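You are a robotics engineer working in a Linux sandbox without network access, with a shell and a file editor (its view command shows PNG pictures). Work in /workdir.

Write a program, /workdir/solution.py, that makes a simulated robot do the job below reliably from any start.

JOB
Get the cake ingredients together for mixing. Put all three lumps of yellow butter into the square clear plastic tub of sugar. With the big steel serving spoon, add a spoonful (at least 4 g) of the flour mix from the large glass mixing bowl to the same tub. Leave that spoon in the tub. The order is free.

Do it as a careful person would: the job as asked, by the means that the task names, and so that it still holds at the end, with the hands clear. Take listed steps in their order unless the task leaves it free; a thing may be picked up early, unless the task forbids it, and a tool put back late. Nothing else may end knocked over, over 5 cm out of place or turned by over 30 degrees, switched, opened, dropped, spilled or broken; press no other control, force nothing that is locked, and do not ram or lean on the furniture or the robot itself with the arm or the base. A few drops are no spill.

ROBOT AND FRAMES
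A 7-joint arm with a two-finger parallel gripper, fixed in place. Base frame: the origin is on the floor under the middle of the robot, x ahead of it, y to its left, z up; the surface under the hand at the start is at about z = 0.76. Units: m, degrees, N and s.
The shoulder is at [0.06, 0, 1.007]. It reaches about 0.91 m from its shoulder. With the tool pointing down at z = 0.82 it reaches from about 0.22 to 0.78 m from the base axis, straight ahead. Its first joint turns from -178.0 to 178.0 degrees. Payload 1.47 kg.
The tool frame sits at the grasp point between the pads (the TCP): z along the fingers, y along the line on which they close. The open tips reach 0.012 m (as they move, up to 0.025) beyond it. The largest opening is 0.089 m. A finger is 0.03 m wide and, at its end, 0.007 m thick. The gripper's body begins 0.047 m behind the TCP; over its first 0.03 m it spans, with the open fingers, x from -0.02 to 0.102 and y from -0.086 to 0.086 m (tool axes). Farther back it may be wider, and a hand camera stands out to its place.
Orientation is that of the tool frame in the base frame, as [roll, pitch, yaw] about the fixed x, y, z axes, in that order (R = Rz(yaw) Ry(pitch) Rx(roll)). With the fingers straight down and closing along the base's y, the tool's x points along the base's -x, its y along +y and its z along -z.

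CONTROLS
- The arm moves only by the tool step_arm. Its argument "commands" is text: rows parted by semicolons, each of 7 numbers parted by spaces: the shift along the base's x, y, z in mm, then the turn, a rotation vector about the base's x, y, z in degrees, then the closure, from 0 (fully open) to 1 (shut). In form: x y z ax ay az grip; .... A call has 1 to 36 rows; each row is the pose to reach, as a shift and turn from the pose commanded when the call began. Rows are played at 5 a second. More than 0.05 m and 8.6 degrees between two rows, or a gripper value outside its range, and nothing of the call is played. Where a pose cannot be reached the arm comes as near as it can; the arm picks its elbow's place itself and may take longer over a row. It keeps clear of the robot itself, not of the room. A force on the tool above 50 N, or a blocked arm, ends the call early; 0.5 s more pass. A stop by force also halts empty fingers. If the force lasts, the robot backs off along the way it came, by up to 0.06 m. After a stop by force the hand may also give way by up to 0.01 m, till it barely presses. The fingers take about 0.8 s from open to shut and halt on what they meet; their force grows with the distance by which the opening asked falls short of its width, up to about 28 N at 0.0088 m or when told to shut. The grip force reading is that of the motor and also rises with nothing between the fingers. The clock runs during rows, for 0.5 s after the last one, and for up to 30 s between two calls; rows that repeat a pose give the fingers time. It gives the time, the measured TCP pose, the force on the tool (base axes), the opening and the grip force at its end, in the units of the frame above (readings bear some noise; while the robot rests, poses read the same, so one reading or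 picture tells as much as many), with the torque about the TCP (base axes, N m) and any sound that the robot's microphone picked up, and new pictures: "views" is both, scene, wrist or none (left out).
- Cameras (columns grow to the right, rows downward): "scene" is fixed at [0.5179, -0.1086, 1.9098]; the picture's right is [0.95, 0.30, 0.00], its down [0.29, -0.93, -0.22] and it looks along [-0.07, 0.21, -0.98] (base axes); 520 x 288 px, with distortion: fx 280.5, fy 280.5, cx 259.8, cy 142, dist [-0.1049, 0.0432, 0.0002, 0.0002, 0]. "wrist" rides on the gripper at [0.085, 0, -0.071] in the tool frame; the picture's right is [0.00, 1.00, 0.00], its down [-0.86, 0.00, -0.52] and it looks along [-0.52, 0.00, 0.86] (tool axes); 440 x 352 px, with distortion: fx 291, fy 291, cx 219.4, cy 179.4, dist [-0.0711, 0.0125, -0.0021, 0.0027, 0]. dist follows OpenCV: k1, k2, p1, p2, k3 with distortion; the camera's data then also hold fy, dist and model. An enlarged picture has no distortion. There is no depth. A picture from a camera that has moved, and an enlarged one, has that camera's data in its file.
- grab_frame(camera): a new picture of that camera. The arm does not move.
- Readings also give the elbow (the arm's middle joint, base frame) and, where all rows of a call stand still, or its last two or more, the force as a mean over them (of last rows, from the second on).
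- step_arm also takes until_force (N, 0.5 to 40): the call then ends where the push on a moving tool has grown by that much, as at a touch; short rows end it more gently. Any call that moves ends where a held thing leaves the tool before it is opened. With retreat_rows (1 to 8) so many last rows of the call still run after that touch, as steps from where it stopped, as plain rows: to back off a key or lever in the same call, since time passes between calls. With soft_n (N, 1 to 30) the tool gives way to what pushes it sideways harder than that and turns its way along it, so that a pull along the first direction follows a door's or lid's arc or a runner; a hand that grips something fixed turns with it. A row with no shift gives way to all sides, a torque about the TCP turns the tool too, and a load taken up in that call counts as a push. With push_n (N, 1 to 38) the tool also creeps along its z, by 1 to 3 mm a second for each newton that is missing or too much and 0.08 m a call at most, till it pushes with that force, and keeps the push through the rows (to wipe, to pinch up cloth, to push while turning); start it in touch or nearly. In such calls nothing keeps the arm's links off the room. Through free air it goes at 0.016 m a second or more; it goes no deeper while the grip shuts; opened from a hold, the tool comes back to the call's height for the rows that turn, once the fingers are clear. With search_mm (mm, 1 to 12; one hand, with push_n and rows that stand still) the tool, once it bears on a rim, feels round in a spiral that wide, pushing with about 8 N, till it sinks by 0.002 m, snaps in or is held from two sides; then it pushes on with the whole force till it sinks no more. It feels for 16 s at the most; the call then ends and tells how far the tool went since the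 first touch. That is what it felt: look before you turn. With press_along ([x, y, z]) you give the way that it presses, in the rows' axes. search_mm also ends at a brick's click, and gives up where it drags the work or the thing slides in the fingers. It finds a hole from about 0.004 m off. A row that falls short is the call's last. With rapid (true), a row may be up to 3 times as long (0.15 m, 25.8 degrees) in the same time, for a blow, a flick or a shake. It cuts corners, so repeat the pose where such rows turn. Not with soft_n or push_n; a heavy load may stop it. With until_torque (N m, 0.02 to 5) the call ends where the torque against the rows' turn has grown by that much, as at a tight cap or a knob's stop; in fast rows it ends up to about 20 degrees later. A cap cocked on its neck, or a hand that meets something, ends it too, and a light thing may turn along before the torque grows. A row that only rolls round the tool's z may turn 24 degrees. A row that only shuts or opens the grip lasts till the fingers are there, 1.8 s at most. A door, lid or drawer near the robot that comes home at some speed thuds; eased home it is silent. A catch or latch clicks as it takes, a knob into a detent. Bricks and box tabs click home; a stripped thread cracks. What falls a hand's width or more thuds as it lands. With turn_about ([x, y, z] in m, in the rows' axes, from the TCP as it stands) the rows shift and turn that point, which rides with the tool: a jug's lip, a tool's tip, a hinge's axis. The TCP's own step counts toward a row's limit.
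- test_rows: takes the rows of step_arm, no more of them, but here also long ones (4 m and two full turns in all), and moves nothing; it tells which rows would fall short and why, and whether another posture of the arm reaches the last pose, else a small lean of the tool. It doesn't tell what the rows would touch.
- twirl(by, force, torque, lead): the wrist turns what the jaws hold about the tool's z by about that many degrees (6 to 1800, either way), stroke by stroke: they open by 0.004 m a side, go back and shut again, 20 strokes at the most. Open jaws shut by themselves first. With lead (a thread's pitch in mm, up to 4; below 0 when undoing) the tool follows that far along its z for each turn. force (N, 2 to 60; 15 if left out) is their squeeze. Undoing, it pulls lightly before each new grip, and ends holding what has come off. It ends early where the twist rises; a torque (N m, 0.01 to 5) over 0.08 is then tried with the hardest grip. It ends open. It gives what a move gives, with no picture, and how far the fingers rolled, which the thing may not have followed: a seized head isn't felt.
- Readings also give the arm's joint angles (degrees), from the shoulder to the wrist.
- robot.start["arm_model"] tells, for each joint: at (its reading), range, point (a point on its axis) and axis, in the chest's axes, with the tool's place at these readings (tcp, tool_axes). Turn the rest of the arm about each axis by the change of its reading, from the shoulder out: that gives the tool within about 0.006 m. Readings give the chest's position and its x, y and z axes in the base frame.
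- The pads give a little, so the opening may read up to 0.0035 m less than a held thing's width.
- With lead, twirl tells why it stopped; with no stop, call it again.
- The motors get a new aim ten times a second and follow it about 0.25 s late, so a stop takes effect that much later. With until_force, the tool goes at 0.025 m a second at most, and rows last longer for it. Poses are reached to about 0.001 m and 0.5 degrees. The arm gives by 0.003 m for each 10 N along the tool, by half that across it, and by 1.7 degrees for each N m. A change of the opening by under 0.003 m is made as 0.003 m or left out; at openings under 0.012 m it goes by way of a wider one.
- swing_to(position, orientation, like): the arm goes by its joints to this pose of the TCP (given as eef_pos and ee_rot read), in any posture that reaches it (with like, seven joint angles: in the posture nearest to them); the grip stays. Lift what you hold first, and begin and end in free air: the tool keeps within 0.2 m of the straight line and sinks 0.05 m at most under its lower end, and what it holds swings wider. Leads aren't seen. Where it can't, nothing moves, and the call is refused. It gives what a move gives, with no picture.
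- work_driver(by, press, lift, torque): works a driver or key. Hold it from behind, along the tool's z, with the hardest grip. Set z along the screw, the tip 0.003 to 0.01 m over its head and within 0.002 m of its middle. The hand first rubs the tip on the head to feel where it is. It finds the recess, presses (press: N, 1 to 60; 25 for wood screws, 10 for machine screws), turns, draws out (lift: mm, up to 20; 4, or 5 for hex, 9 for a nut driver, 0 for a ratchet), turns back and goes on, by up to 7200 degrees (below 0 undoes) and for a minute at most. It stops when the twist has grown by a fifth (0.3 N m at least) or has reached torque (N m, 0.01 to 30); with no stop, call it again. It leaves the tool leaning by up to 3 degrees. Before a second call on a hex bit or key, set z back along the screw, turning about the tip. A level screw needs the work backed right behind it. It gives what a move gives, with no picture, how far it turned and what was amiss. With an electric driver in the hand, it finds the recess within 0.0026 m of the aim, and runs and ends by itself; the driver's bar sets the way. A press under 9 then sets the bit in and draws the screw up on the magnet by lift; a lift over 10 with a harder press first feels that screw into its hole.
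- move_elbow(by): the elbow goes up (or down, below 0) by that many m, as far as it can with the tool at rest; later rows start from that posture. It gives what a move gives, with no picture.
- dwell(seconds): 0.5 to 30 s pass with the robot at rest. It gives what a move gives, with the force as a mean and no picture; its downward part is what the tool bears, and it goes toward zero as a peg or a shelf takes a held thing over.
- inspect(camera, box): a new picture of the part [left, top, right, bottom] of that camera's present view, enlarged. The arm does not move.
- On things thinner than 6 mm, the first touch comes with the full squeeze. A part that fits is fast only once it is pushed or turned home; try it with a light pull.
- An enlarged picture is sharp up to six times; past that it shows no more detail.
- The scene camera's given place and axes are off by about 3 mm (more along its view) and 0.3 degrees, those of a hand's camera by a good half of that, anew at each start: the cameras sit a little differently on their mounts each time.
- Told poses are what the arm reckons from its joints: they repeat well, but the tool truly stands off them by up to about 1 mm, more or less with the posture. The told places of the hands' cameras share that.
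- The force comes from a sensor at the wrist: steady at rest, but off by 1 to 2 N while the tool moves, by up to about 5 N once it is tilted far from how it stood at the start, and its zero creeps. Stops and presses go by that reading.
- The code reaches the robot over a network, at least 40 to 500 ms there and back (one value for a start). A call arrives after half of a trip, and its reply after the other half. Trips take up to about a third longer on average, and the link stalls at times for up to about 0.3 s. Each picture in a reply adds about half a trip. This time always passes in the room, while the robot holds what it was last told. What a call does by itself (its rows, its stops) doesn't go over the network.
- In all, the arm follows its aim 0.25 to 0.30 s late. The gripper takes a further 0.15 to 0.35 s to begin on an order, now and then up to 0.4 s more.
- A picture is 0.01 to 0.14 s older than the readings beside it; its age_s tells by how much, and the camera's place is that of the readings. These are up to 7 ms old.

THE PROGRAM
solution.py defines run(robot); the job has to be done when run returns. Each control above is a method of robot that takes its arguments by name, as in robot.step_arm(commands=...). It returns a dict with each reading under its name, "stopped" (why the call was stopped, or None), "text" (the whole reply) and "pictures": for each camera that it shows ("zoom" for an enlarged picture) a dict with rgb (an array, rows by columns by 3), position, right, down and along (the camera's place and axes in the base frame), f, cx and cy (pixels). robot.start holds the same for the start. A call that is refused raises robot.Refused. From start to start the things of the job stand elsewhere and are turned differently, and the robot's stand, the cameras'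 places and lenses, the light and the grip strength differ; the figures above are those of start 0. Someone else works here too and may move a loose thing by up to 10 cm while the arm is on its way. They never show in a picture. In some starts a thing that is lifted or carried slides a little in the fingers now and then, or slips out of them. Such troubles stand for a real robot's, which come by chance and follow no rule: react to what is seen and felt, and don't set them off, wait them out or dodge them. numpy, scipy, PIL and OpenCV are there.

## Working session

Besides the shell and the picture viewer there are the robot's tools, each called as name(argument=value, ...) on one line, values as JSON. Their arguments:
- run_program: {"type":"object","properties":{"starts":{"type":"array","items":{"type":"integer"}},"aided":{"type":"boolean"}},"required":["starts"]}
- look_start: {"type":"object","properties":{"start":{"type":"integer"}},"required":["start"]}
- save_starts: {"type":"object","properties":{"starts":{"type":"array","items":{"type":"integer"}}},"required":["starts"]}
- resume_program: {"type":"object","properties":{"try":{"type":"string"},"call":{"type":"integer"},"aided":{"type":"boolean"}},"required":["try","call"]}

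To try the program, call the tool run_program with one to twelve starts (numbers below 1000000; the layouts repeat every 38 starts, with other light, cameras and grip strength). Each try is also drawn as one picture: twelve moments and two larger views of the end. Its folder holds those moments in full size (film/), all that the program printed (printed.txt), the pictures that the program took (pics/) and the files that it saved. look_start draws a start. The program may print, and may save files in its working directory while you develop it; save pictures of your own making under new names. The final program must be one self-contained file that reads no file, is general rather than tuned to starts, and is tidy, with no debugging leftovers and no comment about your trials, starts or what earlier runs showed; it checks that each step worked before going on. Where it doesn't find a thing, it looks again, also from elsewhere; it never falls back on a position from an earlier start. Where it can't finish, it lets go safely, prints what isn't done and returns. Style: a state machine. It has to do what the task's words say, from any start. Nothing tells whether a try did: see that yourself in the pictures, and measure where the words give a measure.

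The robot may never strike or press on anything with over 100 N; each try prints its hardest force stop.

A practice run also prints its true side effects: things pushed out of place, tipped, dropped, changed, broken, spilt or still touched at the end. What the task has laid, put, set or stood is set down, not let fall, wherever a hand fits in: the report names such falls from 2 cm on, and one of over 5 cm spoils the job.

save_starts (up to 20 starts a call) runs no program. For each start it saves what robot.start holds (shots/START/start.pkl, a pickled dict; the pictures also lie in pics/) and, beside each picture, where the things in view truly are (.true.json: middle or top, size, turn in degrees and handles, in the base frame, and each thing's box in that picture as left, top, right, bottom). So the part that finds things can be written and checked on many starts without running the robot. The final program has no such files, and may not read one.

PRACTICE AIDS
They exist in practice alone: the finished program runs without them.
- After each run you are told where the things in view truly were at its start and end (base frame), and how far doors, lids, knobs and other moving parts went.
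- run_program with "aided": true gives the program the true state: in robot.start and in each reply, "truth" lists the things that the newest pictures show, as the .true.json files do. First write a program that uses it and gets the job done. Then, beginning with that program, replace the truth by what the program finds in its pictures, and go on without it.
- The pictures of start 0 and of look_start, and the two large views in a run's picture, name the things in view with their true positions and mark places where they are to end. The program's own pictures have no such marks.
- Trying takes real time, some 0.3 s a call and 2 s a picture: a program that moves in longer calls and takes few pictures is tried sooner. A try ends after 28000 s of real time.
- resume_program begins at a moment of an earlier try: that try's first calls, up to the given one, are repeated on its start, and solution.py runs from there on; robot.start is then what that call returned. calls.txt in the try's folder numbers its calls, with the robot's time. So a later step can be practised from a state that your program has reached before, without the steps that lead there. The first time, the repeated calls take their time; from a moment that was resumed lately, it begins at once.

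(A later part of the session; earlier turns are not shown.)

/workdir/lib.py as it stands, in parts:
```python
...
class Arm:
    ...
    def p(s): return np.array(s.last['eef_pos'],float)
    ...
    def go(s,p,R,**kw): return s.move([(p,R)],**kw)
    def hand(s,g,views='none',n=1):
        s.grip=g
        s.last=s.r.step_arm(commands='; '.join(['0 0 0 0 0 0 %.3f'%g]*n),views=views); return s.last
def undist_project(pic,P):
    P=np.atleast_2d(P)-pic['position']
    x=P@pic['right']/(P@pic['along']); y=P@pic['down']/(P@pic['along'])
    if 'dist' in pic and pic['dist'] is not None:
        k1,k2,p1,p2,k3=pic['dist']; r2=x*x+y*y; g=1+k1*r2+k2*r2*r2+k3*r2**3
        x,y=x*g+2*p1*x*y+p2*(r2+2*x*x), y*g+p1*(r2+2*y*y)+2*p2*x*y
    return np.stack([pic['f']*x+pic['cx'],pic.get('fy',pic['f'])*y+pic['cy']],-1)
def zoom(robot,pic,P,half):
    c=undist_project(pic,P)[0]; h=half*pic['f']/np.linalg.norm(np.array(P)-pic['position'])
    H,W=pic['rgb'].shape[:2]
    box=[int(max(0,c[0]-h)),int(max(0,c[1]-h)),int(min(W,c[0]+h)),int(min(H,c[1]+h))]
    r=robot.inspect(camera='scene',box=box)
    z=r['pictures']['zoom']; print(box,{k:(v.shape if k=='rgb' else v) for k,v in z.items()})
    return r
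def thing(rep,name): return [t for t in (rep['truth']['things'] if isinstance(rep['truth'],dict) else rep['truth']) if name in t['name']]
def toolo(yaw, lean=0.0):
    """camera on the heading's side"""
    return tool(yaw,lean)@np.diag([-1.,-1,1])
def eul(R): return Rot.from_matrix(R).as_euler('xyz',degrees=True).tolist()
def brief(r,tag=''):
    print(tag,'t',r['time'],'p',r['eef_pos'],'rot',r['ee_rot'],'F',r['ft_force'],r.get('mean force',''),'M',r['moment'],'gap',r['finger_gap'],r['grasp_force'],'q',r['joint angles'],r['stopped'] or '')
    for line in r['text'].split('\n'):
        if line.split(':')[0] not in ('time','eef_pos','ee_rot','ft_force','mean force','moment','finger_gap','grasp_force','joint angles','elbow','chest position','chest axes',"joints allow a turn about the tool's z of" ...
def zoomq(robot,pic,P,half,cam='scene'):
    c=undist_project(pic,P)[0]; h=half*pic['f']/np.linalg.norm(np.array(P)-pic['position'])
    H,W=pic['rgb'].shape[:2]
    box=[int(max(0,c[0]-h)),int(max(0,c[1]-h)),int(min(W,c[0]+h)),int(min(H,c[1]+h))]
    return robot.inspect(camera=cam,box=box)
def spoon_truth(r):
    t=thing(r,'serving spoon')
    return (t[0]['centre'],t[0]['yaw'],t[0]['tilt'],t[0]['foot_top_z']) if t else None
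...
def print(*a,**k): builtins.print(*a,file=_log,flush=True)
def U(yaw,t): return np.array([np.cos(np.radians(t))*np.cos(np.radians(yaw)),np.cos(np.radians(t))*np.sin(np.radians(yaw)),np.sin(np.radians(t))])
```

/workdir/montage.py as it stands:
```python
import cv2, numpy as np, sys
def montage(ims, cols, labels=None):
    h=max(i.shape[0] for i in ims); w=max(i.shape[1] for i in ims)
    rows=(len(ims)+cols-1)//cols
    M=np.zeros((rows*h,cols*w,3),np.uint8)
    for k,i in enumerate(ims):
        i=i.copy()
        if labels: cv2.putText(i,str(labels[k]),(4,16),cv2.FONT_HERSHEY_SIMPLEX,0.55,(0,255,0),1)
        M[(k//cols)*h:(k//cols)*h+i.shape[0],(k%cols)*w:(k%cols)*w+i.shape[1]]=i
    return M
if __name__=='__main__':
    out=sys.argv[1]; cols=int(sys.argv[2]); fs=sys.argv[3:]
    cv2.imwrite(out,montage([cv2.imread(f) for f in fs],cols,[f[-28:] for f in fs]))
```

run_program(starts=[1,2,3,4], aided=true)

```text
start 1: the program ran to its end; ended at 70 s after 26 calls; force stops 0; side effects: spoon is still touched; picture: runs/006_start1/film.png
truly, at the start (base frame, m): butter piece middle [0.582, 0.056, 0.784], turned 80.0 degrees; clear plastic tub middle [0.564, 0.229, 0.831], turned 91.0 degrees; butter piece middle [0.426, 0.171, 0.789], turned 54.0 degrees; butter piece middle [0.507, 0.385, 0.782], turned 13.0 degrees; steel serving spoon middle [0.702, -0.11, 0.833], turned -173.0 degrees; large glass mixing bowl middle [0.654, -0.117, 0.813], turned -90.0 degrees
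truly, at the end (base frame, m): butter piece middle [0.582, 0.056, 0.784], turned 80.0 degrees; clear plastic tub middle [0.564, 0.229, 0.831], turned 91.0 degrees; butter piece middle [0.426, 0.171, 0.789], turned 54.0 degrees; butter piece middle [0.507, 0.385, 0.782], turned 13.0 degrees; steel serving spoon middle [0.707, -0.025, 0.876], turned -114.0 degrees; large glass mixing bowl middle [0.654, -0.117, 0.813], turned -90.0 degrees; baking powder lid middle [0.794, -0.048, 0.857], turned -105.0 degrees; white baking powder tub middle [0.794, -0.048, 0.81], turned -105.0 degrees; gold butter wrapper middle [0.798, 0.051, 0.788], turned -112.0 degrees; strawberry middle [0.817, 0.164, 0.788], turned -168.0 degrees; strawberry middle [0.797, 0.178, 0.78], turned -134.0 degrees; narrow steel measuring cup middle [0.86, -0.091, 0.791], turned -15.0 degrees; strawberry middle [0.848, 0.19, 0.804], turned -108.0 degrees; strawberry middle [0.838, 0.174, 0.78], turned 172.0 degrees; strawberry middle [0.776, 0.21, 0.781], turned 8.0 degrees; strawberry middle [0.814, 0.199, 0.784], turned -62.0 degrees

start 2: the program ran to its end; ended at 65 s after 26 calls; force stops 0; side effects: spoon is still touched; picture: runs/006_start2/film.png
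truly, at the start (base frame, m): butter piece middle [0.562, 0.408, 0.784], turned 121.0 degrees; clear plastic tub middle [0.496, 0.191, 0.831], turned 58.0 degrees; butter piece middle [0.316, 0.279, 0.789], turned -64.0 degrees; butter piece middle [0.655, 0.262, 0.782], turned -24.0 degrees; steel serving spoon middle [0.702, -0.11, 0.833], turned -173.0 degrees; large glass mixing bowl middle [0.654, -0.117, 0.813], turned -90.0 degrees
truly, at the end (base frame, m): butter piece middle [0.562, 0.408, 0.784], turned 121.0 degrees; clear plastic tub middle [0.496, 0.191, 0.831], turned 58.0 degrees; butter piece middle [0.316, 0.279, 0.789], turned -64.0 degrees; butter piece middle [0.655, 0.262, 0.782], turned -24.0 degrees; steel serving spoon middle [0.699, -0.017, 0.872], turned -114.0 degrees; large glass mixing bowl middle [0.655, -0.117, 0.813], turned -91.0 degrees; baking powder lid middle [0.794, -0.048, 0.857], turned -105.0 degrees; white baking powder tub middle [0.794, -0.048, 0.81], turned -105.0 degrees; gold butter wrapper middle [0.798, 0.051, 0.788], turned -112.0 degrees; strawberry middle [0.817, 0.164, 0.788], turned -168.0 degrees; strawberry middle [0.797, 0.178, 0.78], turned -134.0 degrees; narrow steel measuring cup middle [0.86, -0.091, 0.791], turned -15.0 degrees; strawberry middle [0.776, 0.21, 0.781], turned 8.0 degrees; strawberry middle [0.848, 0.19, 0.804], turned -108.0 degrees; strawberry middle [0.814, 0.199, 0.784], turned -62.0 degrees; strawberry middle [0.838, 0.174, 0.78], turned 172.0 degrees

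start 3: the program ran to its end; ended at 70 s after 26 calls; force stops 0; side effects: none; picture: runs/006_start3/film.png
truly, at the start (base frame, m): butter piece middle [0.565, 0.407, 0.784], turned 69.0 degrees; clear plastic tub middle [0.555, 0.093, 0.831], turned 40.0 degrees; butter piece middle [0.49, 0.414, 0.789], turned 73.0 degrees; butter piece middle [0.621, 0.222, 0.782], turned -11.0 degrees; steel serving spoon middle [0.702, -0.11, 0.833], turned -173.0 degrees; large glass mixing bowl middle [0.654, -0.117, 0.813], turned -90.0 degrees
truly, at the end (base frame, m): butter piece middle [0.565, 0.407, 0.784], turned 69.0 degrees; clear plastic tub middle [0.555, 0.093, 0.831], turned 40.0 degrees; butter piece middle [0.49, 0.414, 0.789], turned 73.0 degrees; butter piece middle [0.621, 0.222, 0.782], turned -11.0 degrees; steel serving spoon middle [0.711, -0.11, 0.838], turned -167.0 degrees; large glass mixing bowl middle [0.656, -0.122, 0.813], turned -84.0 degrees; baking powder lid middle [0.794, -0.048, 0.857], turned -105.0 degrees; white baking powder tub middle [0.794, -0.048, 0.81], turned -105.0 degrees; gold butter wrapper middle [0.798, 0.051, 0.788], turned -112.0 degrees; strawberry middle [0.817, 0.164, 0.788], turned -168.0 degrees; strawberry middle [0.797, 0.178, 0.78], turned -134.0 degrees; strawberry middle [0.776, 0.21, 0.781], turned 8.0 degrees; narrow steel measuring cup middle [0.86, -0.091, 0.791], turned -15.0 degrees; strawberry middle [0.814, 0.199, 0.784], turned -62.0 degrees; strawberry middle [0.848, 0.19, 0.804], turned -108.0 degrees; strawberry middle [0.838, 0.174, 0.78], turned 172.0 degrees
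truly, parts that move: salt mill plunger slides from 0 (shut) to 16 (open) mm: -0 at the start, -0 to -0 on the way, -0 at the end

start 4: the program ran to its end; ended at 63 s after 26 calls; force stops 0; side effects: spoon is still touched; picture: runs/006_start4/film.png
truly, at the start (base frame, m): butter piece middle [0.583, 0.294, 0.784], turned 139.0 degrees; clear plastic tub middle [0.472, 0.168, 0.831], turned 78.0 degrees; butter piece middle [0.505, 0.64, 0.789], turned 1.0 degrees; butter piece middle [0.629, 0.406, 0.782], turned -102.0 degrees; steel serving spoon middle [0.702, -0.06, 0.833], turned -173.0 degrees; large glass mixing bowl middle [0.654, -0.067, 0.813], turned -90.0 degrees
truly, at the end (base frame, m): butter piece middle [0.583, 0.294, 0.784], turned 139.0 degrees; clear plastic tub middle [0.472, 0.168, 0.831], turned 78.0 degrees; butter piece middle [0.505, 0.64, 0.789], turned 1.0 degrees; butter piece middle [0.629, 0.406, 0.782], turned -102.0 degrees; steel serving spoon middle [0.711, 0.02, 0.878], turned -114.0 degrees; large glass mixing bowl middle [0.654, -0.067, 0.813], turned -90.0 degrees; baking powder lid middle [0.794, 0.002, 0.857], turned -105.0 degrees; white baking powder tub middle [0.794, 0.002, 0.81], turned -105.0 degrees; gold butter wrapper middle [0.798, 0.101, 0.788], turned -112.0 degrees; strawberry middle [0.817, 0.214, 0.788], turned -168.0 degrees; strawberry middle [0.797, 0.228, 0.78], turned -134.0 degrees; narrow steel measuring cup middle [0.86, -0.041, 0.791], turned -15.0 degrees; strawberry middle [0.848, 0.24, 0.804], turned -108.0 degrees; strawberry middle [0.838, 0.224, 0.78], turned 172.0 degrees; strawberry middle [0.814, 0.249, 0.784], turned -62.0 degrees; black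 measuring spoon middle [0.864, 0.161, 0.768], turned -82.0 degrees
```

```bash
cd /workdir; for d in $(ls -d runs/* | tail -4); do echo $d; cat $d/log.txt | awk 'NR<=9 || NR%3==0'; done; python3 montage.py tmp/m1.png 4 $(for d in $(ls -d runs/* | tail -4); do ls $d/pics/*_zoom.png; done)
```

```text
runs/006_start1
tare 9.3 [-0.44, -0.32, -0.27] [0.07, -0.04, 0.01]
tare 12.1 [-0.44, -0.34, -0.27] [0.06, -0.06, 0.01]
tare 14.9 [-0.43, -0.34, -0.32] [0.05, -0.07, 0.0]
0.095 closed 0.0185 28.0 ([0.702, -0.11, 0.833], -173.0, 34, [0.759, 0.907])
 t 27.4 p [0.7941, -0.1018, 0.9029] rot [179.9, -15.0, 7.0] F [-0.4, -0.3, -0.6]  M [0.03, -0.12, 0.01] gap 0.0185 27.2 q [-6.3, 49.5, -4.9, 59.1, 9.2, 57.3, -20.0] 
([0.714, -0.11, 0.843], -173.0, 32, [0.772, 0.914])
([0.726, -0.108, 0.876], -173.0, 42, [0.789, 0.963])
load 33.0 [0.0, -0.3, -1.13] [0.01, -0.07, 0.0] 0.0185 ([0.726, -0.108, 0.876], -173.0, 42, [0.789, 0.963])
load 35.7 [0.0, -0.27, -1.13] [0.06, -0.08, 0.01] 0.0185 ([0.726, -0.108, 0.876], -173.0, 42, [0.788, 0.963])
load 44.1 [-0.01, -0.26, -1.13] [0.05, -0.06, 0.01] 0.0185 ([0.727, -0.108, 0.875], -173.0, 42, [0.788, 0.963])
load 52.5 [-0.03, -0.26, -1.14] [0.04, -0.08, 0.01] 0.0185 ([0.727, -0.108, 0.875], -173.0, 42, [0.787, 0.963])
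load 60.9 [-0.03, -0.31, -1.12] [0.06, -0.1, 0.01] 0.0185 ([0.727, -0.108, 0.875], -174.0, 43, [0.786, 0.963])
runs/006_start2
tare 9.5 [0.27, 0.16, 0.35] [-0.01, 0.06, 0.0]
tare 12.2 [0.29, 0.18, 0.38] [-0.02, 0.05, 0.0]
tare 14.9 [0.3, 0.13, 0.39] [-0.02, 0.05, 0.0]
0.08 closed 0.018 27.8 ([0.702, -0.11, 0.834], -173.0, 33, [0.76, 0.907])
 t 25.2 p [0.7829, -0.1025, 0.8946] rot [179.7, -15.1, 7.0] F [-0.5, -0.1, 0.2]  M [0.01, -0.08, 0.0] gap 0.018 27.7 q [-5.9, 46.4, -5.2, 65.8, 9.5, 53.6, -20.6] 
([0.713, -0.112, 0.844], -174.0, 26, [0.784, 0.905])
([0.723, -0.111, 0.874], -173.0, 38, [0.793, 0.956])
load 29.9 [0.23, 0.21, -0.54] [-0.02, -0.01, -0.01] 0.018 ([0.723, -0.111, 0.874], -173.0, 38, [0.793, 0.956])
load 32.6 [0.24, 0.19, -0.53] [-0.04, -0.01, -0.01] 0.018 ([0.723, -0.111, 0.874], -173.0, 38, [0.792, 0.956])
load 40.6 [0.29, 0.14, -0.5] [0.0, 0.01, 0.0] 0.018 ([0.723, -0.111, 0.874], -173.0, 38, [0.792, 0.956])
load 48.8 [0.34, 0.15, -0.47] [-0.02, 0.02, -0.01] 0.018 ([0.724, -0.111, 0.874], -173.0, 39, [0.791, 0.956])
load 56.8 [0.34, 0.14, -0.45] [0.0, 0.01, 0.0] 0.018 ([0.724, -0.111, 0.873], -173.0, 39, [0.791, 0.956])
runs/006_start3
tare 10.9 [0.37, 0.6, 0.23] [-0.07, 0.1, -0.02]
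tare 13.8 [0.37, 0.61, 0.25] [-0.13, 0.05, -0.04]
tare 16.6 [0.39, 0.63, 0.25] [-0.08, 0.05, -0.02]
0.065 closed 0.0127 24.5 ([0.712, -0.112, 0.832], -171.0, 26, [0.771, 0.893])
STOP stopped in row 18: the held thing left the tool; the commanded pose is now the measured one
 t 28.1 p [0.7663, -0.1042, 0.889] rot [180.0, -19.6, 7.0] F [-1.7, 0.3, 4.2]  M [-0.08, 0.11, -0.02] gap 0.0 20.2 q [-5.2, 39.7, -6.1, 80.0, 13.8, 42.3, -24.9] stopped in row 18: the held thing left the tool; the commanded pose is now the measured one
    >> stopped in row 18: the held thing left the tool; the commanded pose is now the measured one
([0.718, -0.109, 0.837], -167.0, 27, [0.775, 0.898])
([0.712, -0.11, 0.839], -167.0, 31, [0.768, 0.909])
load 38.7 [0.57, 0.54, 0.35] [-0.09, 0.12, -0.02] 0.0 ([0.711, -0.11, 0.839], -167.0, 31, [0.768, 0.909])
load 47.2 [0.56, 0.56, 0.4] [-0.07, 0.08, -0.02] 0.0 ([0.711, -0.11, 0.839], -167.0, 31, [0.768, 0.909])
load 55.7 [0.53, 0.6, 0.42] [-0.05, 0.08, -0.02] 0.0 ([0.711, -0.11, 0.839], -167.0, 31, [0.768, 0.909])
load 64.3 [0.55, 0.59, 0.42] [-0.06, 0.1, -0.02] 0.0 ([0.711, -0.11, 0.839], -167.0, 31, [0.768, 0.909])
runs/006_start4
tare 9.3 [-0.11, -0.06, -0.11] [0.0, -0.01, 0.01]
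tare 11.9 [-0.09, -0.03, -0.12] [0.0, -0.02, 0.01]
tare 14.4 [-0.08, -0.04, -0.12] [0.0, -0.01, 0.0]
0.105 closed 0.0179 27.8 ([0.702, -0.06, 0.833], -173.0, 33, [0.759, 0.907])
 t 25.2 p [0.8034, -0.0505, 0.9073] rot [-179.9, -14.9, 6.9] F [-0.2, 0.0, -0.6]  M [-0.01, -0.05, 0.01] gap 0.0179 28.2 q [-2.7, 50.4, -3.6, 56.8, 6.9, 58.4, -14.5] 
([0.715, -0.06, 0.845], -174.0, 33, [0.772, 0.917])
([0.726, -0.058, 0.878], -174.0, 43, [0.789, 0.967])
load 29.8 [0.01, -0.02, -0.88] [0.0, -0.06, 0.0] 0.0179 ([0.727, -0.057, 0.878], -174.0, 44, [0.789, 0.968])
load 32.4 [0.0, -0.01, -0.86] [0.0, -0.08, 0.0] 0.0179 ([0.727, -0.057, 0.878], -174.0, 44, [0.788, 0.968])
load 40.0 [0.02, 0.01, -0.85] [-0.01, -0.06, 0.0] 0.0179 ([0.727, -0.057, 0.878], -174.0, 44, [0.787, 0.968])
load 47.7 [-0.01, 0.01, -0.89] [0.0, -0.05, 0.0] 0.0179 ([0.727, -0.057, 0.877], -174.0, 44, [0.787, 0.968])
load 55.3 [0.03, -0.01, -0.89] [0.02, -0.06, 0.01] 0.0179 ([0.728, -0.057, 0.877], -174.0, 45, [0.786, 0.968])
```

View /workdir/tmp/m1.png

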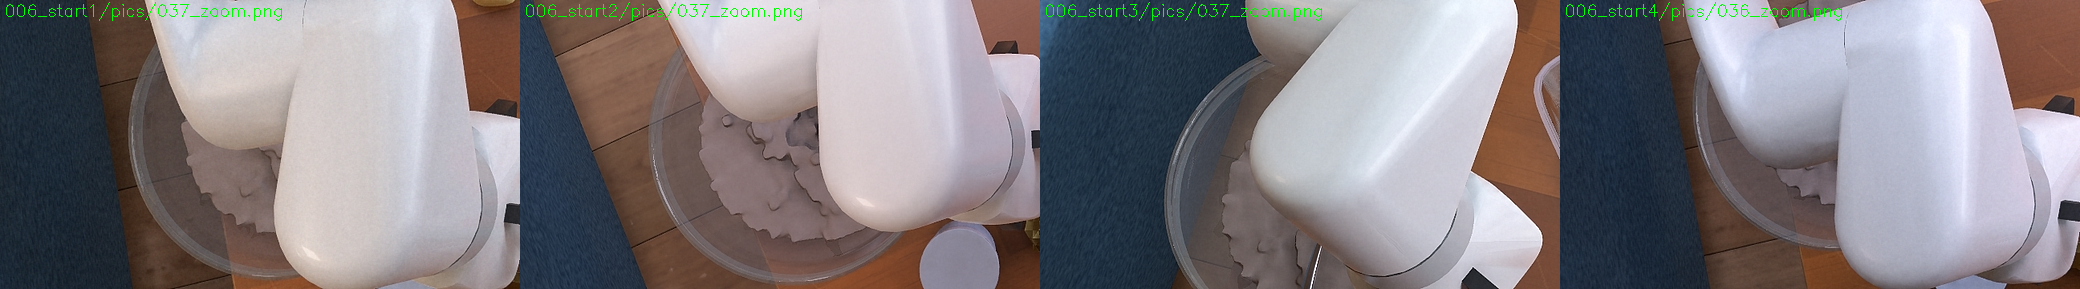

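```bash
cd /workdir; cat > exp5.py <<'E'
def run(robot):
    a=Arm(robot); st=robot.start; sc=st['pictures']['scene']
    s=thing(st,'spoon')[0]; tub=thing(st,'tub')[0]['centre']
    off={0.564:0.03,0.496:0.015,0.555:0.0}[tub[0]]
    c=np.array(s['centre']); yaw=s['yaw']+180; t=s['tilt']
    u=U(yaw,t); G=c+u*off; lean=30
    R=toolo(yaw,lean)
    a.last=robot.swing_to(position=[0.6,-0.06,1.12],orientation=eul(toolo(yaw,0)),like=[0,10,0,90,0,80,0])
    if off==0.03:
        for k,(Rv,d) in enumerate([(toolo(yaw,45),0.28),(toolo(yaw+90,-25),0.25),(toolo(yaw-90,-20),0.25)]):
            al=Rv@[-0.5165,0,0.8563]; tgt=c+u*0.035
            r=a.go(tgt-al*d-Rv@[0.085,0,-0.071],Rv,views='wrist'); brief(r)
            z=zoomq(robot,r['pictures']['wrist'],tgt,0.11,'wrist')
            pickle.dump((z['pictures']['zoom'],c,u),open('sp%d.pkl'%k,'wb'))
            a.go([0.6,-0.06,1.1],toolo(yaw,0))
    a.grip=0.65
    r=a.go(G-R[:,2]*0.07,R,views='wrist')
    r=a.go(G-R[:,2]*0.012,R,step=0.01,until_force=4); brief(r)
    r=a.hand(1.0,views='wrist'); print(off,'closed',r['finger_gap'],r['grasp_force'],spoon_truth(r))
    g=a.p.copy(); RW=toolo(yaw,lean-30)
    for k in (1,2,3):
        r=a.go(g+np.array([0.01,0,0.014])*k,toolo(yaw,lean-10*k),step=0.003,turn=1.5); brief(r); print(spoon_truth(r))
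    r=a.go(a.p+[0,0,0.05],RW,step=0.008,views='wrist'); print(spoon_truth(r))
    for i in range(3): r=robot.dwell(seconds=6); print('load',r['time'],r['mean force'],r['moment'],r['finger_gap'],spoon_truth(r))
    h=a.p-U(yaw,0)*(0.09+off)
    r=a.go(h+U(yaw+90,0)*(0.09+off),toolo(yaw+90,lean-30),step=0.008,turn=3); print(spoon_truth(r))
    zoomq(robot,sc,h,0.1)
E
cat lib.py exp5.py > solution.py
```

```text
(no output)
```

run_program(starts=[1,2,3], aided=true)

```text
start 1: the program ran to its end; ended at 67 s after 22 calls; force stops 0; side effects: spilled 11 ml or g; spoon is still touched; something was spilt; picture: runs/007_start1/film.png
truly, at the start (base frame, m): butter piece middle [0.582, 0.056, 0.784], turned 80.0 degrees; clear plastic tub middle [0.564, 0.229, 0.831], turned 91.0 degrees; butter piece middle [0.426, 0.171, 0.789], turned 54.0 degrees; butter piece middle [0.507, 0.385, 0.782], turned 13.0 degrees; steel serving spoon middle [0.702, -0.11, 0.833], turned -173.0 degrees; large glass mixing bowl middle [0.654, -0.117, 0.813], turned -90.0 degrees
truly, at the end (base frame, m): butter piece middle [0.582, 0.056, 0.784], turned 80.0 degrees; clear plastic tub middle [0.564, 0.229, 0.831], turned 91.0 degrees; butter piece middle [0.426, 0.171, 0.789], turned 54.0 degrees; butter piece middle [0.507, 0.385, 0.782], turned 13.0 degrees; steel serving spoon middle [0.621, -0.028, 0.923], turned -83.0 degrees; large glass mixing bowl middle [0.657, -0.116, 0.813], turned -91.0 degrees; baking powder lid middle [0.794, -0.048, 0.857], turned -105.0 degrees; white baking powder tub middle [0.794, -0.048, 0.81], turned -105.0 degrees; gold butter wrapper middle [0.798, 0.051, 0.788], turned -112.0 degrees; strawberry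 middle [0.797, 0.178, 0.78], turned -134.0 degrees; narrow steel measuring cup middle [0.86, -0.091, 0.791], turned -15.0 degrees; strawberry middle [0.817, 0.164, 0.788], turned -168.0 degrees; strawberry middle [0.776, 0.21, 0.781], turned 8.0 degrees; strawberry middle [0.814, 0.199, 0.784], turned -62.0 degrees; salt mill plunger middle [0.718, 0.3, 0.878], slid to -0.0 (shut 0.0, open 0.016); strawberry middle [0.838, 0.174, 0.78], turned 172.0 degrees
truly, parts that move: salt mill plunger slides from 0 (shut) to 16 (open) mm: -0 at the start, -0 to -0 on the way, -0 at the end

start 2: the program ran to its end; ended at 46 s after 13 calls; force stops 0; side effects: spilled 14 ml or g; spoon is still touched; something was spilt; picture: runs/007_start2/film.png
truly, at the start (base frame, m): butter piece middle [0.562, 0.408, 0.784], turned 121.0 degrees; clear plastic tub middle [0.496, 0.191, 0.831], turned 58.0 degrees; butter piece middle [0.316, 0.279, 0.789], turned -64.0 degrees; butter piece middle [0.655, 0.262, 0.782], turned -24.0 degrees; steel serving spoon middle [0.702, -0.11, 0.833], turned -173.0 degrees; large glass mixing bowl middle [0.654, -0.117, 0.813], turned -90.0 degrees
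truly, at the end (base frame, m): butter piece middle [0.562, 0.408, 0.784], turned 121.0 degrees; clear plastic tub middle [0.496, 0.191, 0.831], turned 58.0 degrees; butter piece middle [0.316, 0.279, 0.789], turned -64.0 degrees; butter piece middle [0.655, 0.262, 0.782], turned -24.0 degrees; steel serving spoon middle [0.623, -0.033, 0.928], turned -83.0 degrees; large glass mixing bowl middle [0.654, -0.117, 0.813], turned -90.0 degrees; baking powder lid middle [0.794, -0.048, 0.857], turned -105.0 degrees; white baking powder tub middle [0.794, -0.048, 0.81], turned -105.0 degrees; gold butter wrapper middle [0.798, 0.051, 0.788], turned -112.0 degrees; narrow steel measuring cup middle [0.86, -0.091, 0.791], turned -15.0 degrees; strawberry middle [0.797, 0.178, 0.78], turned -134.0 degrees; strawberry middle [0.817, 0.164, 0.788], turned -168.0 degrees; strawberry middle [0.776, 0.21, 0.781], turned 8.0 degrees; strawberry middle [0.814, 0.199, 0.784], turned -62.0 degrees; strawberry middle [0.838, 0.174, 0.78], turned 172.0 degrees; strawberry middle [0.848, 0.19, 0.804], turned -108.0 degrees

start 3: the program ran to its end; ended at 49 s after 13 calls; force stops 0; side effects: spilled 17 ml or g; spoon is still touched; something was spilt; picture: runs/007_start3/film.png
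truly, at the start (base frame, m): butter piece middle [0.565, 0.407, 0.784], turned 69.0 degrees; clear plastic tub middle [0.555, 0.093, 0.831], turned 40.0 degrees; butter piece middle [0.49, 0.414, 0.789], turned 73.0 degrees; butter piece middle [0.621, 0.222, 0.782], turned -11.0 degrees; steel serving spoon middle [0.702, -0.11, 0.833], turned -173.0 degrees; large glass mixing bowl middle [0.654, -0.117, 0.813], turned -90.0 degrees
truly, at the end (base frame, m): butter piece middle [0.565, 0.407, 0.784], turned 69.0 degrees; clear plastic tub middle [0.555, 0.093, 0.831], turned 40.0 degrees; butter piece middle [0.49, 0.414, 0.789], turned 73.0 degrees; butter piece middle [0.621, 0.222, 0.782], turned -11.0 degrees; steel serving spoon middle [0.625, -0.031, 0.923], turned -83.0 degrees; large glass mixing bowl middle [0.654, -0.117, 0.813], turned -90.0 degrees; baking powder lid middle [0.794, -0.048, 0.857], turned -105.0 degrees; white baking powder tub middle [0.794, -0.048, 0.81], turned -105.0 degrees; gold butter wrapper middle [0.798, 0.051, 0.788], turned -112.0 degrees; narrow steel measuring cup middle [0.86, -0.091, 0.791], turned -15.0 degrees; strawberry middle [0.817, 0.164, 0.788], turned -168.0 degrees; strawberry middle [0.797, 0.178, 0.78], turned -134.0 degrees; strawberry middle [0.776, 0.21, 0.781], turned 8.0 degrees; strawberry middle [0.814, 0.199, 0.784], turned -62.0 degrees; strawberry middle [0.838, 0.174, 0.78], turned 172.0 degrees; black measuring spoon middle [0.864, 0.111, 0.768], turned -82.0 degrees
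truly, parts that move: salt mill plunger slides from 0 (shut) to 16 (open) mm: -0 at the start, -0 to -0 on the way, -0 at the end
```

```bash
cd /workdir; for d in $(ls -d runs/* | tail -3); do echo $d; cat $d/log.txt | cut -c1-200; done; cat > tmp/sp.py <<'E'
import sys,glob; sys.path.insert(0,'/workdir')
from lib import *
from montage import montage
ims=[]
for k in range(3):
    pic,c,u=pickle.load(open(f'runs/007_start1/sp{k}.pkl','rb'))
    w=np.cross([0,0,1],u); w/=np.linalg.norm(w); n=np.cross(u,w)
    s=5
    A,B=np.meshgrid((np.arange(1100)/s-80)/1000,(150-np.arange(300))/s/1000)
    P=c+A[...,None]*u+B[...,None]*(w if k==0 else n)
    q=undist_project(pic,P.reshape(-1,3)).reshape(300,1100,2).astype(np.float32)
    im=cv2.remap(pic['rgb'][...,::-1].copy(),q[...,0],q[...,1],cv2.INTER_CUBIC)
    for mm in range(-80,140,20):
        x=int((mm+80)*s); cv2.line(im,(x,0),(x,299),(255,200,0),1); cv2.putText(im,str(mm),(x+2,295),0,0.4,(0,255,0))
    for mm in (-20,-10,10,20): cv2.line(im,(0,150+mm*s),(1099,150+mm*s),(255,200,0),1)
    ims.append(im)
ims.append(montage([cv2.imread(sorted(glob.glob(f'runs/007_start{s}/pics/*zoom.png'))[-1]) for s in (1,2)],2))
cv2.imwrite('tmp/m1.png',montage(ims,1))
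E
python3 tmp/sp.py
```

```text
runs/007_start1
 t 5.5 p [0.6541, -0.1158, 1.0133] rot [-179.9, -45.0, 6.7] F [-0.2, -0.3, 0.1]  M [0.02, -0.02, 0.01] gap 0.0888 0.1 q [-7.5, 3.4, -3.4, 122.0, 49.5, 16.6, -60.7] 
 t 12.2 p [0.719, -0.0062, 0.9627] rot [-179.6, 25.1, 97.1] F [0.2, -0.1, -0.6]  M [-0.02, 0.02, -0.02] gap 0.0888 0.0 q [5.2, 40.1, 4.8, 63.7, -28.7, 79.1, -81.9] 
 t 18.9 p [0.6752, -0.1327, 1.0312] rot [-175.8, 10.7, -40.4] F [-0.3, -0.2, -0.3]  M [0.04, -0.04, -0.01] gap 0.0888 0.0 q [-14.3, 55.6, -7.7, 21.2, 15.2, 111.3, 26.3] 
    >> out of reach, approached as far as the arm can: row 8 (row 8: the arm is stretched; short by 0.009 m and 3.0 degrees)
STOP stopped in row 6: the force on the tool changed by as much as was asked; the commanded pose now lies on the row's line, as far along as the tool got
 t 27.9 p [0.7207, -0.1071, 0.8611] rot [179.9, -29.9, 7.2] F [-0.8, -0.7, 0.7]  M [0.08, -0.06, 0.03] gap 0.0312 0.0 q [-14.3, 30.2, 5.2, 105.4, 21.1, 17.0, -36.4] stopped in row 6: the force on the 
    >> stopped in row 6: the force on the tool changed by as much as was asked; the commanded pose now lies on the row's line, as far along as the tool got
0.03 closed 0.0108 27.9 ([0.702, -0.11, 0.833], -172.0, 34, [0.759, 0.907])
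 t 31.8 p [0.7306, -0.1077, 0.8749] rot [179.9, -20.2, 7.1] F [-1.2, -0.4, -0.8]  M [0.04, -0.08, 0.01] gap 0.0108 28.4 q [-8.3, 33.3, -2.4, 93.1, 12.5, 34.9, -26.2] 
([0.711, -0.11, 0.844], -173.0, 33, [0.771, 0.917])
 t 34.0 p [0.7414, -0.1065, 0.8887] rot [180.0, -9.9, 6.9] F [-0.7, 0.2, -1.5]  M [-0.03, -0.17, -0.02] gap 0.0108 28.2 q [-6.1, 40.9, -5.2, 74.3, 7.5, 55.7, -20.4] 
([0.721, -0.109, 0.856], -173.0, 32, [0.785, 0.926])
 t 36.3 p [0.7509, -0.1071, 0.9033] rot [-179.8, 0.0, 6.8] F [-0.4, 0.0, -0.8]  M [0.01, -0.11, 0.0] gap 0.0108 27.8 q [-6.5, 56.5, -5.9, 42.2, 5.1, 81.5, -17.3] 
([0.725, -0.11, 0.874], -173.0, 23, [0.819, 0.928])
([0.724, -0.11, 0.923], -173.0, 24, [0.867, 0.978])
load 45.8 [-0.52, -0.05, -0.7] [-0.01, -0.12, 0.0] 0.0108 ([0.724, -0.11, 0.923], -173.0, 24, [0.867, 0.978])
load 52.6 [-0.54, -0.05, -0.72] [0.02, -0.11, 0.0] 0.0108 ([0.724, -0.11, 0.923], -173.0, 24, [0.867, 0.979])
load 59.4 [-0.57, -0.1, -0.67] [0.02, -0.13, 0.0] 0.0108 ([0.724, -0.11, 0.923], -173.0, 24, [0.866, 0.979])
([0.621, -0.028, 0.923], -83.0, 23, [0.868, 0.979])
runs/007_start2
 t 8.8 p [0.7094, -0.1096, 0.8524] rot [179.6, -30.2, 7.1] F [0.6, 0.4, 0.5]  M [-0.05, 0.11, -0.03] gap 0.0308 0.2 q [-14.4, 29.4, 5.3, 108.5, 23.6, 14.3, -38.9] 
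0.015 closed 0.0092 28.3 ([0.702, -0.112, 0.834], -173.0, 33, [0.761, 0.907])
 t 12.5 p [0.719, -0.1098, 0.8661] rot [-179.8, -20.1, 7.0] F [0.2, 0.2, -0.6]  M [-0.02, -0.01, -0.01] gap 0.0092 27.7 q [-7.9, 32.1, -3.2, 96.5, 14.3, 33.0, -28.1] 
([0.71, -0.113, 0.848], -173.0, 27, [0.785, 0.91])
 t 14.8 p [0.7291, -0.1085, 0.8802] rot [180.0, -10.0, 7.0] F [0.4, -0.2, -0.4]  M [0.03, 0.02, 0.01] gap 0.0092 27.2 q [-5.4, 38.7, -6.4, 79.5, 8.7, 52.7, -21.8] 
([0.717, -0.112, 0.863], -173.0, 17, [0.82, 0.907])
 t 16.9 p [0.739, -0.1094, 0.8941] rot [179.7, -0.1, 7.1] F [0.3, 0.3, -0.7]  M [-0.03, -0.01, 0.0] gap 0.0092 28.1 q [-5.4, 50.9, -7.4, 53.8, 5.7, 75.4, -18.5] 
([0.724, -0.113, 0.88], -173.0, 8, [0.857, 0.903])
([0.725, -0.113, 0.93], -173.0, 8, [0.907, 0.952])
load 25.9 [0.08, 0.12, -0.66] [-0.01, -0.01, -0.01] 0.0088 ([0.725, -0.113, 0.929], -173.0, 8, [0.906, 0.952])
load 32.6 [0.05, 0.1, -0.67] [0.02, -0.03, 0.0] 0.0088 ([0.725, -0.113, 0.929], -173.0, 8, [0.906, 0.952])
load 39.3 [0.09, 0.07, -0.64] [0.02, 0.0, -0.01] 0.0088 ([0.725, -0.113, 0.929], -173.0, 8, [0.905, 0.953])
([0.623, -0.034, 0.929], -83.0, 9, [0.903, 0.954])
runs/007_start3
 t 9.6 p [0.6953, -0.1111, 0.8424] rot [-180.0, -29.9, 7.0] F [0.9, 0.9, 0.9]  M [-0.12, 0.18, -0.06] gap 0.0316 0.0 q [-15.2, 28.5, 6.0, 111.4, 27.1, 13.0, -42.6] 
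0.0 closed 0.0087 24.5 ([0.702, -0.111, 0.833], -173.0, 33, [0.759, 0.907])
 t 13.6 p [0.7056, -0.1125, 0.8565] rot [-179.9, -20.1, 7.0] F [0.8, 0.5, -0.3]  M [-0.07, 0.1, -0.02] gap 0.0084 24.6 q [-7.3, 30.8, -4.2, 100.3, 16.2, 30.7, -30.1] 
([0.711, -0.112, 0.847], -173.0, 25, [0.787, 0.906])
 t 15.9 p [0.7155, -0.1108, 0.8714] rot [179.7, -10.0, 7.0] F [0.4, 0.2, -0.5]  M [-0.02, 0.03, -0.01] gap 0.0084 23.9 q [-4.3, 36.5, -7.9, 84.8, 9.7, 49.7, -23.0] 
([0.719, -0.111, 0.861], -173.0, 16, [0.821, 0.9])
 t 18.2 p [0.7251, -0.1113, 0.8841] rot [-179.9, 0.0, 7.0] F [-0.4, 0.1, -0.5]  M [-0.02, -0.09, 0.0] gap 0.0084 25.5 q [-4.5, 47.0, -8.8, 62.4, 6.9, 71.1, -19.7] 
([0.726, -0.112, 0.873], -173.0, 6, [0.854, 0.892])
([0.727, -0.111, 0.922], -173.0, 6, [0.903, 0.94])
load 27.5 [-0.25, -0.05, -0.56] [0.04, -0.07, 0.0] 0.0084 ([0.727, -0.111, 0.923], -173.0, 6, [0.904, 0.942])
load 34.3 [-0.22, -0.07, -0.57] [0.02, -0.07, 0.0] 0.0084 ([0.727, -0.111, 0.923], -173.0, 6, [0.904, 0.942])
load 41.1 [-0.19, -0.06, -0.53] [-0.01, -0.03, 0.0] 0.0084 ([0.727, -0.111, 0.923], -173.0, 6, [0.904, 0.942])
([0.625, -0.031, 0.923], -83.0, 6, [0.904, 0.942])
```

View /workdir/tmp/m1.png

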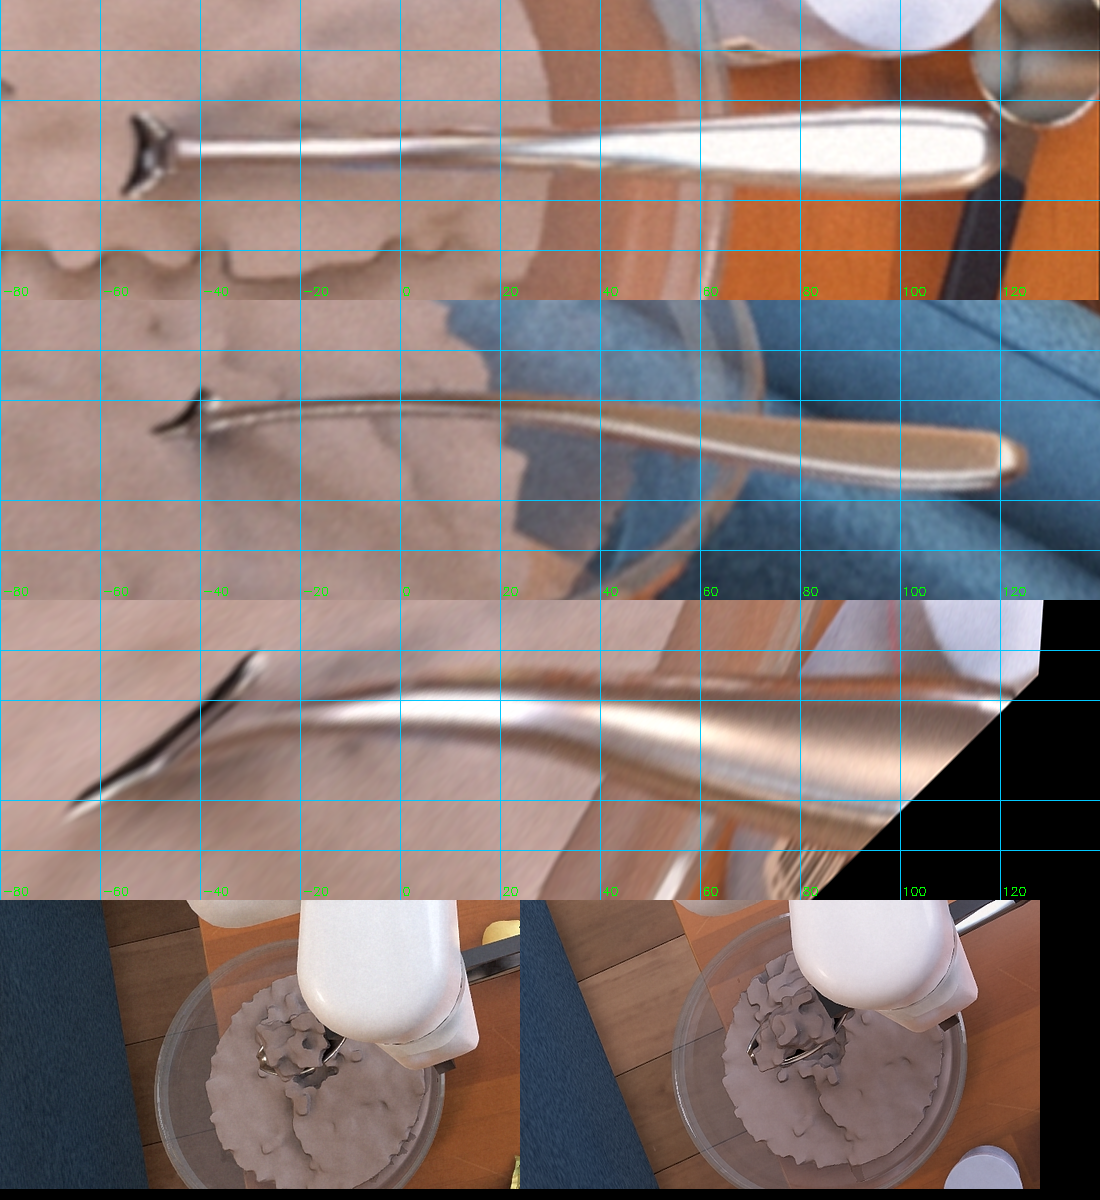

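```bash
cd /workdir; P=runs/005_start0/pics; python3 montage.py tmp/m1.png 4 $(ls $P/*_wrist.png | tail -9 | head -4); python3 - <<'E'
import pickle, numpy as np, json
from scipy.spatial.transform import Rotation as Rot
for s in (0,31,37,6):
    d=pickle.load(open(f'/workdir/shots/{s}/start.pkl','rb')); m=d['arm_model']
    P=np.array(m['point']); A=np.array(m['axis']); q=np.radians(m['at'])
    # bring to zero
    R=np.eye(3); t=np.zeros(3); out=[]
    for i in range(7):
        out.append((np.round(R@P[i]+t,4).tolist(),np.round(R@A[i],3).tolist()))
        r=Rot.from_rotvec(-A[i]/np.linalg.norm(A[i])*q[i]).as_matrix()
        t=R@(P[i]-r@P[i])+t; R=R@r
    print(s,d['joint angles'],d['chest position'],d['chest axes']); 
    if s==0: print(out, R@m['tcp']+t, np.round(R@np.array(m['tool_axes']).T,3).tolist())
    c=d['pictures']['scene']; print('  hit',c['position']+c['along']*(0.76-c['position'][2])/c['along'][2])
E
```

```text
0 [54.1, 6.0, 0.4, 80.8, 0.0, 93.2, -125.6] [0.0, 0.0, 1.0069] [[1.0, 0.0, 0.0], [0.0, 1.0, 0.0], [0.0, 0.0, 1.0]]
[([0.06, 0.0, 0.0], [0.0, 0.0, 1.0]), ([0.06, 0.0, 0.0], [-0.0, 1.0, 0.0]), ([0.06, -0.0, 0.293], [0.0, 0.0, 1.0]), ([0.1125, -0.0, 0.293], [-0.0, 1.0, 0.0]), ([0.0351, 0.0, 0.6355], [0.0, -0.0, 1.0]), ([0.0351, 0.0, 0.6355], [0.0, 1.0, 0.0]), ([-0.0409, 0.0, 0.7326], [0.0, 0.0, 1.0])] [-4.08987629e-02  4.14875493e-05  8.82354544e-01] [[-1.0, -0.0, 0.0], [0.0, -1.0, 0.0], [0.0, 0.0, 1.0]]
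  hit [0.44009133 0.14003408 0.76      ]
31 [28.9, -1.6, 0.1, 90.5, 0.1, 91.1, -150.8] [-0.0, -0.0002, 1.0072] [[1.0, 0.0004, 0.0], [-0.0004, 1.0, 0.0], [0.0, 0.0, 1.0]]
  hit [0.2761983  0.46566328 0.76      ]
37 [-55.5, -10.1, -0.9, 86.8, -0.2, 103.4, 123.5] [0.0001, 0.0, 1.0071] [[1.0, -0.0004, 0.0], [0.0004, 1.0, 0.0], [0.0, 0.0, 1.0]]
  hit [ 0.18694526 -0.60179708  0.76      ]
6 [-20.2, -2.1, -17.3, 83.6, -0.4, 98.5, 142.6] [0.0001, 0.0, 1.0069] [[1.0, 0.0, 0.0], [0.0, 1.0, 0.0], [0.0, 0.0, 1.0]]
  hit [0.44629324 0.06807921 0.76      ]
```

View /workdir/tmp/m1.png

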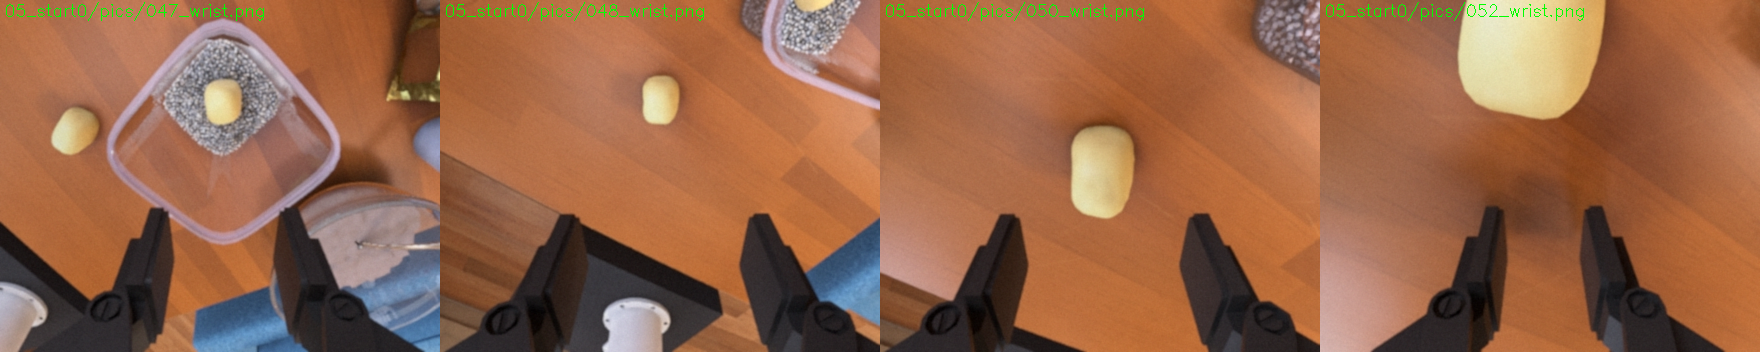

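```bash
cd /workdir; grep -n "70.8" runs/005_start0/calls.txt; cat > exp6.py <<'E'
def run(robot):
    a=Arm(robot); a.grip=0.25
    def b(r): return [(t['centre'],t['yaw'],t['tilt']) for t in thing(r,'butter piece') if t['centre'][0]<0.55]
    print(a.p,b(a.last))
    for z in (0.84,0.825,0.81,0.794):
        r=a.go([0.437,0.208,z],a.R,step=0.015); print(z,b(r),r['ft_force'])
    for w in (0.045,0.040,0.036,0.033,0.030,0.027,0.0):
        r=a.hand(1-w/0.0888); print(w,r['finger_gap'],r['grasp_force'],b(r))
    r=a.go(a.p+[0,0,0.1],a.R,views='wrist'); print(r['finger_gap'],r['grasp_force'],b(r))
    r=robot.dwell(seconds=10);  print(r['finger_gap'],r['grasp_force'],b(r))
    r=a.go(a.p-[0,0,0.099],a.R,step=0.02); r=a.hand(0.3); r=a.go(a.p+[0,0,0.1],a.R,views='wrist'); print(b(r))
E
cat lib.py exp6.py > solution.py
```

```text
39:39 70.8 s step_arm
```

resume_program(try="runs/005_start0", call=39, aided=true)

```text
start 0: the program ran to its end; ended at 102 s after 16 calls; force stops 0; side effects: none; picture: runs/008_start0/film.png
truly, at the start (base frame, m): butter piece middle [0.321, 0.377, 0.784], turned 103.0 degrees; clear plastic tub middle [0.593, 0.16, 0.831], turned 107.0 degrees; butter piece middle [0.673, 0.537, 0.789], turned -97.0 degrees; butter piece middle [0.437, 0.208, 0.782], turned -145.0 degrees; steel serving spoon middle [0.702, -0.06, 0.833], turned -173.0 degrees; large glass mixing bowl middle [0.654, -0.067, 0.813], turned -90.0 degrees
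truly, at the end (base frame, m): butter piece middle [0.596, 0.164, 0.802], turned 66.0 degrees; clear plastic tub middle [0.593, 0.16, 0.831], turned 107.0 degrees; butter piece middle [0.673, 0.537, 0.789], turned -97.0 degrees; butter piece middle [0.5, 0.256, 0.782], turned -152.0 degrees; steel serving spoon middle [0.702, -0.06, 0.833], turned -173.0 degrees; large glass mixing bowl middle [0.654, -0.067, 0.813], turned -90.0 degrees; salt mill plunger middle [0.718, 0.351, 0.878], slid to -0.0 (shut 0.0, open 0.016); steel salt mill middle [0.718, 0.351, 0.812], turned -90.0 degrees; strawberry middle [0.776, 0.26, 0.781], turned 8.0 degrees; strawberry middle [0.78, 0.304, 0.781], turned 33.0 degrees; strawberry middle [0.797, 0.228, 0.78], turned -134.0 degrees; strawberry middle [0.794, 0.278, 0.784], turned 71.0 degrees; strawberry middle [0.814, 0.249, 0.784], turned -62.0 degrees; strawberry middle [0.806, 0.301, 0.797], turned -40.0 degrees; strawberry middle [0.817, 0.214, 0.788], turned -168.0 degrees; gold butter wrapper middle [0.798, 0.101, 0.788], turned -112.0 degrees
truly, parts that move: salt mill plunger slides from 0 (shut) to 16 (open) mm: -0 at the start, -0 to -0 on the way, -0 at the end
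```

```bash
cd /workdir; cat $(ls -d runs/* | tail -1)/log.txt
```

```text
[0.4372 0.2075 0.8548] [([0.437, 0.208, 0.782], -145.0, 0)]
0.84 [([0.486, 0.245, 0.782], -152.0, 0)] [0.2, -0.1, -0.3]
0.825 [([0.5, 0.256, 0.782], -152.0, 0)] [0.2, -0.1, -0.3]
0.81 [([0.5, 0.256, 0.782], -152.0, 0)] [0.3, -0.3, -0.3]
0.794 [([0.5, 0.256, 0.782], -152.0, 0)] [0.3, -0.3, -0.3]
0.045 0.0448 0.1 [([0.5, 0.256, 0.782], -152.0, 0)]
0.04 0.0396 0.0 [([0.5, 0.256, 0.782], -152.0, 0)]
0.036 0.0356 0.1 [([0.5, 0.256, 0.782], -152.0, 0)]
0.033 0.0324 0.0 [([0.5, 0.256, 0.782], -152.0, 0)]
0.03 0.0296 0.1 [([0.5, 0.256, 0.782], -152.0, 0)]
0.027 0.0264 0.1 [([0.5, 0.256, 0.782], -152.0, 0)]
0.0 0.0 23.0 [([0.5, 0.256, 0.782], -152.0, 0)]
0.0 22.5 [([0.5, 0.256, 0.782], -152.0, 0)]
0.0 22.5 [([0.5, 0.256, 0.782], -152.0, 0)]
[([0.5, 0.256, 0.782], -152.0, 0)]
```

```bash
cd /workdir; cat > dev.py <<'E'
import json, glob, numpy as np, cv2, pickle
from montage import montage
def loadpic(path):
    d=json.load(open(path[:-4]+'.json'))
    d={k:(np.array(v,float) if isinstance(v,list) else v) for k,v in d.items()}
    d['rgb']=cv2.imread(path)[...,::-1].copy(); return d
E
cat > tmp/tub.py <<'E'
import sys; sys.path.insert(0,'/workdir')
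from dev import *
from lib import undist_project
ims=[]
def rect(pic,c,z,yaw,s,N=500,step=10):
    u,v=np.meshgrid((np.arange(N)-N/2)/s/1000,(N/2-np.arange(N))/s/1000); a=np.radians(yaw)
    P=np.stack([c[0]+u*np.cos(a)-v*np.sin(a),c[1]+u*np.sin(a)+v*np.cos(a),z+0*u],-1)
    q=undist_project(pic,P.reshape(-1,3)).reshape(N,N,2).astype(np.float32)
    im=cv2.remap(pic['rgb'][...,::-1].copy(),q[...,0],q[...,1],cv2.INTER_CUBIC)
    for mm in range(-120,121,step):
        x=int(N/2+mm*s); cv2.line(im,(x,N//2-6),(x,N//2+6),(0,255,0),1); cv2.line(im,(N//2-6,x),(N//2+6,x),(0,255,0),1)
        y=int(N/2+mm*s*.7071); cv2.circle(im,(y,y),1,(0,255,0),-1)
    return im
p=loadpic('runs/003_start0/pics/004_wrist.png')
ims+= [rect(p,(.593,.16),.902,17,3.5),rect(p,(.593,.16),.781,17,3.5)]
p=loadpic('runs/004_start0/pics/002_wrist.png')
ims+= [rect(p,(.654,-.067),.866,0,2,step=20),rect(p,(.654,-.067),.81,0,2,step=20)]
cv2.imwrite('tmp/m1.png',montage(ims,4))
E
python3 tmp/tub.py
```

```text
(no output)
```

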